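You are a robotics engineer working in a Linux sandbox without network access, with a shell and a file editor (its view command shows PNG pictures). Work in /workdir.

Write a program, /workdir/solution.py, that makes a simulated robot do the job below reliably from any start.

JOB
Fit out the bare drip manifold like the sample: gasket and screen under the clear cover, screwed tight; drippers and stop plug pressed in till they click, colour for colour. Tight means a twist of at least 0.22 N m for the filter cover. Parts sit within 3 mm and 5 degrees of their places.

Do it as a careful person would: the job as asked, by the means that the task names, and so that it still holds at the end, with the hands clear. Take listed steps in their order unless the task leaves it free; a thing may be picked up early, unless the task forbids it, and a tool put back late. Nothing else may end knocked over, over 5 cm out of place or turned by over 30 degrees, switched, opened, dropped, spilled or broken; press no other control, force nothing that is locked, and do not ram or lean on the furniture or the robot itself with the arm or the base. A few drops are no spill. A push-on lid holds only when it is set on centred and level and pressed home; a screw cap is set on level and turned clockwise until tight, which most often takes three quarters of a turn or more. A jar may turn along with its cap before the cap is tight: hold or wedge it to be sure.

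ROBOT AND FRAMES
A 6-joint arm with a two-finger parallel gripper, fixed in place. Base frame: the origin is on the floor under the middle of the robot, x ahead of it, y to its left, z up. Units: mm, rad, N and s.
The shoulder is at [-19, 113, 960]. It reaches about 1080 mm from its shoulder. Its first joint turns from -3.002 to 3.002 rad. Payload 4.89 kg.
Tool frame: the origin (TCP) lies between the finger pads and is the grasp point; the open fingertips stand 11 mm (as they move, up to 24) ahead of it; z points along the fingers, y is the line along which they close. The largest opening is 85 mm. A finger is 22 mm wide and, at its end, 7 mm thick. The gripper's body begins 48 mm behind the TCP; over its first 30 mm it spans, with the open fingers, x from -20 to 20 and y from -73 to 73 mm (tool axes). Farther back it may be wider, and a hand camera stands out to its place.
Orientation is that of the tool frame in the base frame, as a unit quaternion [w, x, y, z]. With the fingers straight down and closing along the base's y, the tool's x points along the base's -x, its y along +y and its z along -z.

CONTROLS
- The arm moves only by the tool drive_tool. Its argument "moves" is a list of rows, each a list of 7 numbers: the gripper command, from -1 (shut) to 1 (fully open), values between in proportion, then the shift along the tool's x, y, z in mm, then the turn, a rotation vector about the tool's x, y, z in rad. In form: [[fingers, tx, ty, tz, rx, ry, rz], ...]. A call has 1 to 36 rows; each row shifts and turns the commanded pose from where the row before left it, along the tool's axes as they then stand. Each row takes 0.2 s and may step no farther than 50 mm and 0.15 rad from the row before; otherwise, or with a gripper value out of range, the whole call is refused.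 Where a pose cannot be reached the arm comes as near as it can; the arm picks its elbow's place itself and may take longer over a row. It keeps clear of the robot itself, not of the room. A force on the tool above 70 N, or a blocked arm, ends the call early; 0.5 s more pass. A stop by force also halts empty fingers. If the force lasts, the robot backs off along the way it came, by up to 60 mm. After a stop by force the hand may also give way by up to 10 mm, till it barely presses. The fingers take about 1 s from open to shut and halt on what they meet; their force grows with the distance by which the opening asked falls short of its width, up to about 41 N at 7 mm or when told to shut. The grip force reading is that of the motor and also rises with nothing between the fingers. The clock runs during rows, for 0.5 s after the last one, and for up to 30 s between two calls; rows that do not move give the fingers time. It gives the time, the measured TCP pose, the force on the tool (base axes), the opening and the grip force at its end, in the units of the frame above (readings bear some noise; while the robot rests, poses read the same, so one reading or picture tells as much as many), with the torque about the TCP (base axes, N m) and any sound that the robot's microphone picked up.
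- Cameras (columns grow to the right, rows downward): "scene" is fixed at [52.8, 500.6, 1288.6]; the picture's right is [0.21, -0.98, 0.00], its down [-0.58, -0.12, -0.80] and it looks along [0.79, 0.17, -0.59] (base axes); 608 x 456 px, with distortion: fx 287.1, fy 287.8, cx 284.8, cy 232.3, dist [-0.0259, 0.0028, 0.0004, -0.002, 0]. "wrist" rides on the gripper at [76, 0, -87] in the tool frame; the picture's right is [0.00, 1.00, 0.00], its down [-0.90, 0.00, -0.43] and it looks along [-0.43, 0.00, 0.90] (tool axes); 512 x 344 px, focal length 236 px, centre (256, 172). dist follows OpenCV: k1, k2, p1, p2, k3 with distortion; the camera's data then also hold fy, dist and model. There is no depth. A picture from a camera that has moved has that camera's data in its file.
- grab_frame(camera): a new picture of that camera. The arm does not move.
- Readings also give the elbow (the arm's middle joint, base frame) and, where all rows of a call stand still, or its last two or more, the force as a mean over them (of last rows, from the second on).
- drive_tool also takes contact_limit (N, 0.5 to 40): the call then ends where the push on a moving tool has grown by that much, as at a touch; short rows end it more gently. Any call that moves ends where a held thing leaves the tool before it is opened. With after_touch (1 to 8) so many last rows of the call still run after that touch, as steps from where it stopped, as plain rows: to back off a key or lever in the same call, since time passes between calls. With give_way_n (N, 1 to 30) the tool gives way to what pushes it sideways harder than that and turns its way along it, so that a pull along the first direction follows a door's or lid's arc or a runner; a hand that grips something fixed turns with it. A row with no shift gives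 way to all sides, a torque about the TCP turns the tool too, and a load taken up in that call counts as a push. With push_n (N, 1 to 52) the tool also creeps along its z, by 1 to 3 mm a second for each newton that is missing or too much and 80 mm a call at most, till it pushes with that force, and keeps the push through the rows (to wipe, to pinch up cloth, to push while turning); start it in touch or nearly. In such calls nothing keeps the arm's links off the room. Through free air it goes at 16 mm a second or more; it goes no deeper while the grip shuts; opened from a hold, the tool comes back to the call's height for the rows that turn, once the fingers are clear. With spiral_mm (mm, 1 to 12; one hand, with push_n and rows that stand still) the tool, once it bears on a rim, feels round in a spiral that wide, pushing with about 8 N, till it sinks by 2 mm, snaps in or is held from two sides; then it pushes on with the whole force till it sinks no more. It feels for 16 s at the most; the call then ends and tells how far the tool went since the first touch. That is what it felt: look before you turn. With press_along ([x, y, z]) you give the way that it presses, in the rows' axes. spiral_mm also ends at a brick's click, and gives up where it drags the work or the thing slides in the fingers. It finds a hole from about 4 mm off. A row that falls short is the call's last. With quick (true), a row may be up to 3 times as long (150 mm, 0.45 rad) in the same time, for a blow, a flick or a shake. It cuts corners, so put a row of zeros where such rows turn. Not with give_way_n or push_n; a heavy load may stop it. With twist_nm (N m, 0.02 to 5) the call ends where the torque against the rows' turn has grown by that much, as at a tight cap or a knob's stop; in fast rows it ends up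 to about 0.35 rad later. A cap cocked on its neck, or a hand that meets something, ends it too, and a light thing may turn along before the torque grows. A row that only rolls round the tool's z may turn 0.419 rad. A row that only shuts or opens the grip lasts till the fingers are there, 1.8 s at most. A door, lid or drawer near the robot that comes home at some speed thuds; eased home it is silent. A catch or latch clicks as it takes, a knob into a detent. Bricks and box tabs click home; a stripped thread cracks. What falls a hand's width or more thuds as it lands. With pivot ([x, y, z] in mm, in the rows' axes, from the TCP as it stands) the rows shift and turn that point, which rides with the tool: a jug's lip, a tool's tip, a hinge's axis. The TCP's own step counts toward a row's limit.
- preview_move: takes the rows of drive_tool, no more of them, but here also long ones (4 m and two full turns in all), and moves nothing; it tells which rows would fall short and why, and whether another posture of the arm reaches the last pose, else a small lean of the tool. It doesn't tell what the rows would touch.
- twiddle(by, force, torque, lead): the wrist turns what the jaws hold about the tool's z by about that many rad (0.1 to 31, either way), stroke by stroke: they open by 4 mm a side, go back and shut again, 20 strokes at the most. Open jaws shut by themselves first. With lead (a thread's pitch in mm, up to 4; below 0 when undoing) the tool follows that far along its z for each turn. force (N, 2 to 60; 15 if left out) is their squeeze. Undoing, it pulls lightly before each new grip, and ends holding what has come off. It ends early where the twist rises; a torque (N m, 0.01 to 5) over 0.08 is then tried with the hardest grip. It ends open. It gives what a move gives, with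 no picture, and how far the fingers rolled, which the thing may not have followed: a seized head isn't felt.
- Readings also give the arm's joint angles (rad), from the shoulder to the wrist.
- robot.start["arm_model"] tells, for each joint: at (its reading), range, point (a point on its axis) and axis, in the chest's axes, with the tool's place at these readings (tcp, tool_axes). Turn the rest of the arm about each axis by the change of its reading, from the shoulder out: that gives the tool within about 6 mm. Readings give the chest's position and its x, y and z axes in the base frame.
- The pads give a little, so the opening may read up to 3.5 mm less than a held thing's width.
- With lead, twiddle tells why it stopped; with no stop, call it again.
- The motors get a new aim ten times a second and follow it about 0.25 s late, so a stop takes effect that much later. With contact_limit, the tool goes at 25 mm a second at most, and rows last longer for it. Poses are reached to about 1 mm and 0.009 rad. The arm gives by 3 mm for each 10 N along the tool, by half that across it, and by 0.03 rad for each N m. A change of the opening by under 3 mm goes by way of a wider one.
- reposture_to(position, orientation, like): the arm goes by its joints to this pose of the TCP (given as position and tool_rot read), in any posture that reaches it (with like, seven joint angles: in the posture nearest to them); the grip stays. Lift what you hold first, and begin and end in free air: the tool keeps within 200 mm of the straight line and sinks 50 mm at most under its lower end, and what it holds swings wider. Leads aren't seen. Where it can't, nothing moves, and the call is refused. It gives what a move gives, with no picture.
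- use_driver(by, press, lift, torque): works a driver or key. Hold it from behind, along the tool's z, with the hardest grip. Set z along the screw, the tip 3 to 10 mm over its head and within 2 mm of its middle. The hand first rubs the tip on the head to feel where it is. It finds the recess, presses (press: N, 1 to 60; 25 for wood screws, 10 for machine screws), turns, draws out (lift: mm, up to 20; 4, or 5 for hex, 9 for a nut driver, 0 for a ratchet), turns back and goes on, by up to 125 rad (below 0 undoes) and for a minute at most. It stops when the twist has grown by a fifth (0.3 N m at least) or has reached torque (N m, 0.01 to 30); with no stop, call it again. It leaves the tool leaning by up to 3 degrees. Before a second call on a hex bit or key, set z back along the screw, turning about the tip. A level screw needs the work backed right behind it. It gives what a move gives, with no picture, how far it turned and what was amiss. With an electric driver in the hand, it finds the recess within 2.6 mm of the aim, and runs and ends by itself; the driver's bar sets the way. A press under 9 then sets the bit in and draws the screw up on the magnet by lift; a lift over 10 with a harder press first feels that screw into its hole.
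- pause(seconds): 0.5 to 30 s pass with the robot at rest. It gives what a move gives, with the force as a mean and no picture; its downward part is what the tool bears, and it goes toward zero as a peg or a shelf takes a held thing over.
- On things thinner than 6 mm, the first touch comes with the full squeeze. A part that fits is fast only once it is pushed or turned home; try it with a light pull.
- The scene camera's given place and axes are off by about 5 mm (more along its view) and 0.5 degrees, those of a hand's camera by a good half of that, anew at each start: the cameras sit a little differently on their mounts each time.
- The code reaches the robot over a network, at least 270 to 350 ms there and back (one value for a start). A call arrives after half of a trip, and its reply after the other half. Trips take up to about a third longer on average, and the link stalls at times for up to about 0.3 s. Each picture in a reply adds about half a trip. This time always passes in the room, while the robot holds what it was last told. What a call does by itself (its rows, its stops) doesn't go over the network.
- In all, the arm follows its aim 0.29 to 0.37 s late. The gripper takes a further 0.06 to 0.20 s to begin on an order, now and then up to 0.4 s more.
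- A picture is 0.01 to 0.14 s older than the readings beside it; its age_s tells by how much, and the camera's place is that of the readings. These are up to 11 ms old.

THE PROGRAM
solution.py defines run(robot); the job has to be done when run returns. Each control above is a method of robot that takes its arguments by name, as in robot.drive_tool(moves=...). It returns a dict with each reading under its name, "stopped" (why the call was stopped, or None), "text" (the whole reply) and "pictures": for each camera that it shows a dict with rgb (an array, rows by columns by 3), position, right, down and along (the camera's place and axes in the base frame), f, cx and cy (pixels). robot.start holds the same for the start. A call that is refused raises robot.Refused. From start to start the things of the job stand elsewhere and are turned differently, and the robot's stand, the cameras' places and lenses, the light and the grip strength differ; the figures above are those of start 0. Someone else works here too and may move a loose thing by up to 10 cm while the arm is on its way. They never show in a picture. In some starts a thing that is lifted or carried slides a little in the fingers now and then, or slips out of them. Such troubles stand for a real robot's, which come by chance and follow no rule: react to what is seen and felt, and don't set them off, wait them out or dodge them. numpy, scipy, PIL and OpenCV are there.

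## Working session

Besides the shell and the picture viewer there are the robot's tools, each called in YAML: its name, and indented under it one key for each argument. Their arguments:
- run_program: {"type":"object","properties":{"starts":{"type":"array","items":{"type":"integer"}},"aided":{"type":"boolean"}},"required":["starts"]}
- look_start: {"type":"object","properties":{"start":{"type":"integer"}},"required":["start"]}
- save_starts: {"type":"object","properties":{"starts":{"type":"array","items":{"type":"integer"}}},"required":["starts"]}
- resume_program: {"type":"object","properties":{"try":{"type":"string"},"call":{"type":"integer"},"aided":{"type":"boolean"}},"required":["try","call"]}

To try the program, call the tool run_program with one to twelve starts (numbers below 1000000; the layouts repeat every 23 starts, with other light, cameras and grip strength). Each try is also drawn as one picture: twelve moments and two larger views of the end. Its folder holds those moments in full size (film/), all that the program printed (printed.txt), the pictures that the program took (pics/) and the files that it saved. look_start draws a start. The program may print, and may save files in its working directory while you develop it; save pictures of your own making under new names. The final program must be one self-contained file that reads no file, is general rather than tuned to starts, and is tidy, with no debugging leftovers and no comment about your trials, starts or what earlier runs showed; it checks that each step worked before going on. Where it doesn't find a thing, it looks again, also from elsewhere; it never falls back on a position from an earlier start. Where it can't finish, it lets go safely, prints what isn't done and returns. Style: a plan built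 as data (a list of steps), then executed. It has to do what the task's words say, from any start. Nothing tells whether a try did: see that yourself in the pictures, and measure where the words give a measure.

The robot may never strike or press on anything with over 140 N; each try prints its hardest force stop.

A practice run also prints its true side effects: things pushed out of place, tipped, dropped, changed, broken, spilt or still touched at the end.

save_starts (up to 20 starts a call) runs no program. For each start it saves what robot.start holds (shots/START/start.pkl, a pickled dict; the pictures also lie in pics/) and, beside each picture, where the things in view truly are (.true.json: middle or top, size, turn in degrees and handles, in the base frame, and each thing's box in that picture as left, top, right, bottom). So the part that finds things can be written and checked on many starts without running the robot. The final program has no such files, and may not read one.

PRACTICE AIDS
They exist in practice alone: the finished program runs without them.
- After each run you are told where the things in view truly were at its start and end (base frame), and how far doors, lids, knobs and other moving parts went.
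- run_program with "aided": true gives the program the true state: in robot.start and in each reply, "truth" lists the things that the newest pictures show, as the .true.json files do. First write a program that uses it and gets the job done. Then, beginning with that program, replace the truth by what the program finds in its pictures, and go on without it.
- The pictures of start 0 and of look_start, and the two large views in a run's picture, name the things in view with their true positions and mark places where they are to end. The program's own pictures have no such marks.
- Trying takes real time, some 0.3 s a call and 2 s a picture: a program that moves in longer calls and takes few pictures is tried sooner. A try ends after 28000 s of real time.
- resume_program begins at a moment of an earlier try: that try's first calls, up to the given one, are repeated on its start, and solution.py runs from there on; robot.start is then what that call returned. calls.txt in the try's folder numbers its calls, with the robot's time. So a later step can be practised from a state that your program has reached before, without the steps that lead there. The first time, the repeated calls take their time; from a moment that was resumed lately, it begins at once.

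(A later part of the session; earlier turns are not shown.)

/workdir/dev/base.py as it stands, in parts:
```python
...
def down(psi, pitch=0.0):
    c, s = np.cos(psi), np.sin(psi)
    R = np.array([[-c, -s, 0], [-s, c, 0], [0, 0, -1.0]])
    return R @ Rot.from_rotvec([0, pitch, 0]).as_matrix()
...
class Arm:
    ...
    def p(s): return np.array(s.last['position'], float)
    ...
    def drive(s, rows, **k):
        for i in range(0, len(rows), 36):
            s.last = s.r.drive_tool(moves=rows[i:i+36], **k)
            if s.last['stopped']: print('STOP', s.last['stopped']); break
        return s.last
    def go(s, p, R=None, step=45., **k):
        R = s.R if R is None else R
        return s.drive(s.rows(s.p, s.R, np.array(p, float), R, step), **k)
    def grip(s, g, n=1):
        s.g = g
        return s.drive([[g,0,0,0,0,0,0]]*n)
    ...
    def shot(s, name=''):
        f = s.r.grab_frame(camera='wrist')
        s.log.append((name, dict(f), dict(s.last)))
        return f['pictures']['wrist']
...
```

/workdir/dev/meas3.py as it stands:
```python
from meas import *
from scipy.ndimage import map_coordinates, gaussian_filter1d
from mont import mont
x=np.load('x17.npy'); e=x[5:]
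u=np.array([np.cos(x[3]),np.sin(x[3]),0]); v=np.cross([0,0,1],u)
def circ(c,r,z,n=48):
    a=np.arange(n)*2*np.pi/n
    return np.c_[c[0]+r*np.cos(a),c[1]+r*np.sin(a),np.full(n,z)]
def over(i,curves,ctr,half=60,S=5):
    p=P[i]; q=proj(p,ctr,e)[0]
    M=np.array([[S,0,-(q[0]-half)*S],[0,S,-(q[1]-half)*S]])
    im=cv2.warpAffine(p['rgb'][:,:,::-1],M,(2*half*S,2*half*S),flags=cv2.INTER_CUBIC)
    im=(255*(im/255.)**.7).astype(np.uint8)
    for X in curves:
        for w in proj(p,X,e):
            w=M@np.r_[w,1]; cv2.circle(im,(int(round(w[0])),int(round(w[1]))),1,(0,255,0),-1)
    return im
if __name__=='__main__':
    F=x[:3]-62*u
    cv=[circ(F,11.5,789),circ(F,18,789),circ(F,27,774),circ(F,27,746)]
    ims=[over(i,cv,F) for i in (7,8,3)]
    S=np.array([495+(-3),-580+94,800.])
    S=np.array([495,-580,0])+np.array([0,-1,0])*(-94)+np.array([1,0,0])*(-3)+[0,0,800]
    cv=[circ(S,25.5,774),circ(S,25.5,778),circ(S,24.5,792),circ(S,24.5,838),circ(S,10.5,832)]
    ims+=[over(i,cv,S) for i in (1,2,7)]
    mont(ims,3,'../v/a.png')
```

View /workdir/v/a.png

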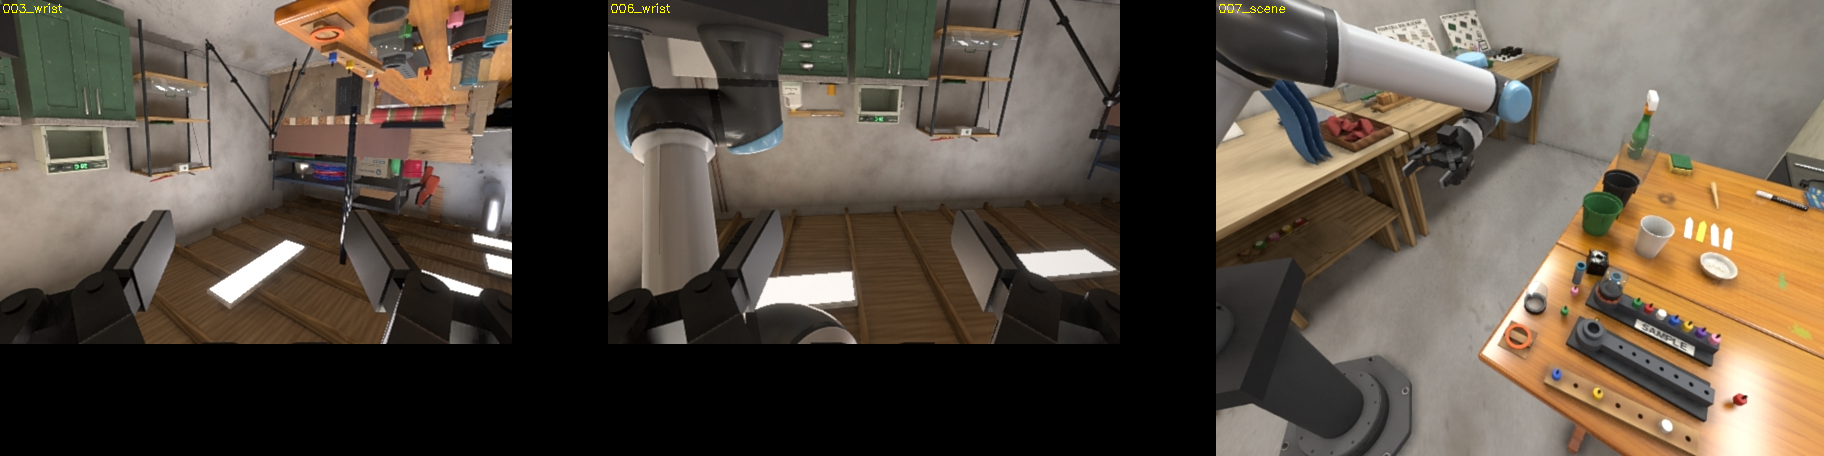

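```bash
cd /workdir; cat dev/base.py > solution.py; cat >> solution.py <<'EOF'

def run(robot):
    a = Arm(robot)
    y = np.radians(-86); u = np.array([np.cos(y), np.sin(y), 0])
    F = np.array([376.6, -496.2, 0]); Z = np.array([0, 0, 1.])
    R = down(y)
    def truth(*names):
        a.shot('t')
        print('    T', [(t['name'][:12], t['centre'], t['yaw'], t['tilt']) for t in a.log[-1][1]['truth'] if t['name'] in names])
    def to(p, R=R, tol=0.5):
        for i in range(8):
            a.go(p, R)
            if np.linalg.norm((a.p - p)[:2]) < tol and abs(a.p[2] - p[2]) < 1: break
    def b(tag, r): print(tag, r['position'], r['force'], r['moment'], r['joint angles'][-1], r['gripper_width'], r.get('heard', ''), (r['stopped'] or '')[:60], r.get('fingers rolled', ''))
    W = lambda w: w / 42.5 - 1
    still = lambda n: [[a.g, 0, 0, 0, 0, 0, 0]] * n
    M = 'bare drip manifold'
    G = np.array([303.3, -379.3, 0])
    a.go(G + 860 * Z, R)
    a.grip(W(66)); to(G + 770 * Z)
    a.grip(-1)
    a.go(a.p + 60 * Z); a.go(F + 825 * Z); to(F + 810 * Z)
    b('in', a.drive([[a.g, 0, 0, 1, 0, 0, 0]] * 14, contact_limit=3))
    if a.p[2] > 802: b('spiral', a.drive(still(3), push_n=8, spiral_mm=3))
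    a.grip(W(62)); a.go(a.p + 100 * Z); truth(M, 'gasket')
    C = np.array([561.3, -346.3, 0])
    a.grip(W(75)); a.go(C + 890 * Z); to(C + 795 * Z)
    a.grip(-1)
    a.go(a.p + 110 * Z); a.go(F + 900 * Z); to(F + 847 * Z)
    b('in', a.drive([[a.g, 0, 0, 1, 0, 0, 0]] * 14, contact_limit=4)); truth(M, 'filter cover')
    for i in range(3):
        a.last = robot.twiddle(by=12, force=20, torque=0.07, lead=2); b('tw', a.last); truth(M, 'filter cover')
        if a.last['stopped']: break
    print(a.last['text'])
    a.g = W(65); a.go(a.p, down(y + 1.2)); b('grip', a.grip(-1))
    for i in range(26):
        b('turn', a.drive([[a.g, 0, 0, 0, 0, 0, .07]]))
        if i % 3 == 2: truth(M, 'filter cover')
    a.grip(W(70)); a.go(a.p + 60 * Z); truth(M, 'filter cover')
EOF
```

```text
(no output)
```

run_program:
  starts: [17]
  aided: true

```text
start 17: the program ran to its end; ended at 206 s after 79 calls; force stops 0; side effects: none; picture: runs/012_start17/film.png
truly, at the start (base frame, mm): bare drip manifold middle [386.0, -585.0, 764.0], turned -86.0 degrees; gasket middle [303.0, -379.0, 754.0], turned -174.0 degrees; filter screen middle [389.0, -428.0, 769.0], turned -121.0 degrees; filter cover middle [561.0, -346.0, 770.0], turned -154.0 degrees; dripper middle [303.0, -580.0, 762.0], turned 180.0 degrees; dripper middle [283.0, -763.0, 758.0], turned 42.0 degrees; stop plug middle [328.0, -823.0, 752.0], turned 16.0 degrees; dripper middle [303.0, -472.0, 762.0], turned 180.0 degrees; dripper middle [261.0, -518.0, 758.0], turned 88.0 degrees; dripper middle [303.0, -616.0, 762.0], turned 180.0 degrees; dripper middle [303.0, -508.0, 762.0], turned 180.0 degrees; dripper holder middle [303.0, -580.0, 747.0], turned -90.0 degrees; sample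 drip manifold middle [495.0, -580.0, 789.0], turned -90.0 degrees; gasket rest middle [303.0, -379.0, 746.0], turned -84.0 degrees; mouldy soil block middle [570.0, -440.0, 761.0], turned -160.0 degrees
truly, at the end (base frame, mm): bare drip manifold middle [385.0, -585.0, 764.0], turned -86.0 degrees; gasket middle [376.0, -494.0, 776.0], turned -177.0 degrees; filter screen middle [389.0, -428.0, 769.0], turned -121.0 degrees; filter cover middle [376.0, -495.0, 808.0], turned 93.0 degrees; dripper middle [303.0, -580.0, 762.0], turned 180.0 degrees; dripper middle [283.0, -763.0, 758.0], turned 42.0 degrees; stop plug middle [328.0, -823.0, 752.0], turned 16.0 degrees; dripper middle [303.0, -472.0, 762.0], turned 180.0 degrees; dripper middle [261.0, -518.0, 758.0], turned 88.0 degrees; dripper middle [303.0, -616.0, 762.0], turned 180.0 degrees; dripper middle [303.0, -508.0, 762.0], turned 180.0 degrees; dripper holder middle [303.0, -580.0, 747.0], turned -90.0 degrees; sample drip manifold middle [495.0, -580.0, 789.0], turned -90.0 degrees; gasket rest middle [303.0, -379.0, 746.0], turned -84.0 degrees; mouldy soil block middle [570.0, -440.0, 761.0], turned -160.0 degrees; vermiculite cup middle [700.0, -530.0, 783.0], turned 180.0 degrees
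.9   
    T [('bare drip ma', [385.0, -585.0, 764.0], -86.0, 0), ('filter cover', [375.0, -495.0, 809.0], 173.0, 0)]
turn [375.3, -495.9, 841.8] [-1.0, 0.5, 2.0] [0.2, -0.18, 0.01] -0.438 43.9   
turn [375.2, -495.9, 841.8] [-0.3, 1.0, 3.9] [-0.15, 0.16, 0.06] -0.372 43.9   
turn [375.2, -495.9, 841.8] [-0.7, -1.1, -0.7] [0.07, -0.23, -0.01] -0.298 43.9   
    T [('bare drip ma', [385.0, -585.0, 764.0], -86.0, 0), ('filter cover', [375.0, -495.0, 809.0], 161.0, 0)]
turn [375.2, -496.0, 841.7] [-3.5, 0.5, 0.7] [-0.01, -0.03, 0.09] -0.232 43.9   
turn [375.1, -496.0, 841.7] [-4.0, 0.3, -0.3] [0.01, -0.04, 0.08] -0.159 43.9   
turn [375.1, -496.0, 841.7] [-3.3, -0.4, -0.1] [0.01, -0.02, 0.06] -0.093 43.9   
    T [('bare drip ma', [385.0, -585.0, 764.0], -86.0, 0), ('filter cover', [375.0, -495.0, 808.0], 149.0, 0)]
turn [375.0, -496.1, 841.7] [-0.7, -0.5, -0.2] [-0.01, 0.0, 0.04] -0.024 43.9   
turn [375.0, -496.1, 841.7] [-0.2, -1.0, 0.7] [0.15, -0.29, 0.06] 0.051 43.9   
turn [374.9, -496.1, 841.7] [2.4, -0.5, -0.6] [0.0, 0.02, -0.01] 0.113 43.9   
    T [('bare drip ma', [385.0, -585.0, 764.0], -86.0, 0), ('filter cover', [375.0, -495.0, 808.0], 138.0, 0)]
turn [374.9, -496.1, 841.7] [0.7, -0.1, 0.8] [0.05, -0.06, 0.04] 0.187 43.9   
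turn [374.8, -496.1, 841.6] [-0.7, 0.5, 1.2] [-0.13, 0.19, 0.0] 0.258 43.9   
turn [374.7, -496.1, 841.6] [0.4, 0.8, 0.0] [-0.15, 0.29, 0.05] 0.326 43.9   
    T [('bare drip ma', [385.0, -585.0, 764.0], -86.0, 0), ('filter cover', [375.0, -495.0, 808.0], 125.0, 0)]
turn [374.7, -496.1, 841.6] [-1.1, 0.5, 0.2] [-0.09, 0.2, -0.02] 0.396 43.9   
turn [374.5, -496.1, 841.5] [0.2, -0.1, 1.1] [0.11, -0.22, 0.0] 0.468 43.9   
turn [374.5, -496.1, 841.4] [-3.8, -0.3, -0.5] [-0.04, -0.05, -0.01] 0.539 43.9   
    T [('bare drip ma', [385.0, -585.0, 764.0], -86.0, 0), ('filter cover', [375.0, -495.0, 808.0], 113.0, 0)]
turn [374.4, -496.1, 841.4] [-1.0, -0.4, 0.6] [-0.06, 0.0, 0.03] 0.604 43.9   
turn [374.4, -496.1, 841.4] [-3.3, -0.1, 0.5] [-0.06, -0.04, 0.04] 0.675 43.9   
turn [374.4, -496.1, 841.4] [-4.0, 0.5, -0.3] [-0.04, -0.04, 0.02] 0.747 43.9   
    T [('bare drip ma', [385.0, -585.0, 765.0], -86.0, 0), ('filter cover', [375.0, -495.0, 808.0], 101.0, 0)]
turn [374.5, -496.0, 841.3] [-2.9, 0.0, -0.8] [-0.02, -0.02, -0.06] 0.817 43.9   
turn [375.0, -495.9, 841.3] [-1.2, -0.5, -3.1] [-0.08, -0.04, -0.01] 0.883 43.9   
    T [('bare drip ma', [385.0, -585.0, 764.0], -86.0, 0), ('filter cover', [376.0, -495.0, 808.0], 93.0, 0)]
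```

```bash
cd /workdir; cat runs/012*/printed.txt | grep -v "^STOP" | sed "s/\.0,/,/g; s/\.0\]/]/g" | cut -c1-200 | head -24
```

```text
in [376.4, -496.5, 808] [-0.1, 0, -0.2] [-0.02, 0.01, -0.01] 0.264 50.7  stopped in row 4: the force on the tool changed by as much a 
spiral [373.6, -493.5, 794.8] [-1.3, 0.6, 1.1] [-0.01, 0.02, -0.02] 0.319 50.7  stopped in row 3: it sank and bears again, or is held from t 
    T [('bare drip ma', [385, -585, 764], -86, 0), ('gasket', [375, -494, 776], -177, 0)]
in [377.1, -496.7, 844.9] [1.1, 0.6, 0.3] [0.02, -0.01, 0.02] 0.267 43.2  stopped in row 3: the force on the tool changed by as much a 
    T [('bare drip ma', [385, -585, 764], -86, 0), ('filter cover', [377, -496, 819], -159, 1)]
tw [374.9, -495.5, 843.1] [0.8, -0.9, 0.3] [-0.01, 0.01, 0.04] -0.307 64.6   12.008
    T [('bare drip ma', [385, -585, 764], -86, 0), ('filter cover', [375, -495, 811], -126, 0)]
tw [375.2, -495.8, 841.8] [-0.1, -0.4, -0.3] [0, 0.02, 0] -0.73 64.6  the twist at the wrist rose to the torque asked for 6.912
    T [('bare drip ma', [385, -585, 764], -86, 0), ('filter cover', [375, -495, 809], -163, 0)]
t: 159.8
position: [375.2, -495.8, 841.8]
tool_rot: [0.005, 0.253, 0.967, 0.006]
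force: [-0.1, -0.4, -0.3]
mean force: [-0.15, 0.24, 0.05]
moment: [0, 0.02, 0]
gripper_width: 64.6
grip_force: 0.0
joint angles: [-1.241, 0.436, 0, 1.864, 2.297, 1.555, -0.73]
elbow: [127.4, -166.7, 1345.7]
chest position: [0, 0, 960]
chest axes: [[1, 0, 0], [0, 1, 0], [0, 0, 1]]
fingers rolled: 6.912
strokes: 5
stopped: the twist at the wrist rose to the torque asked for
```

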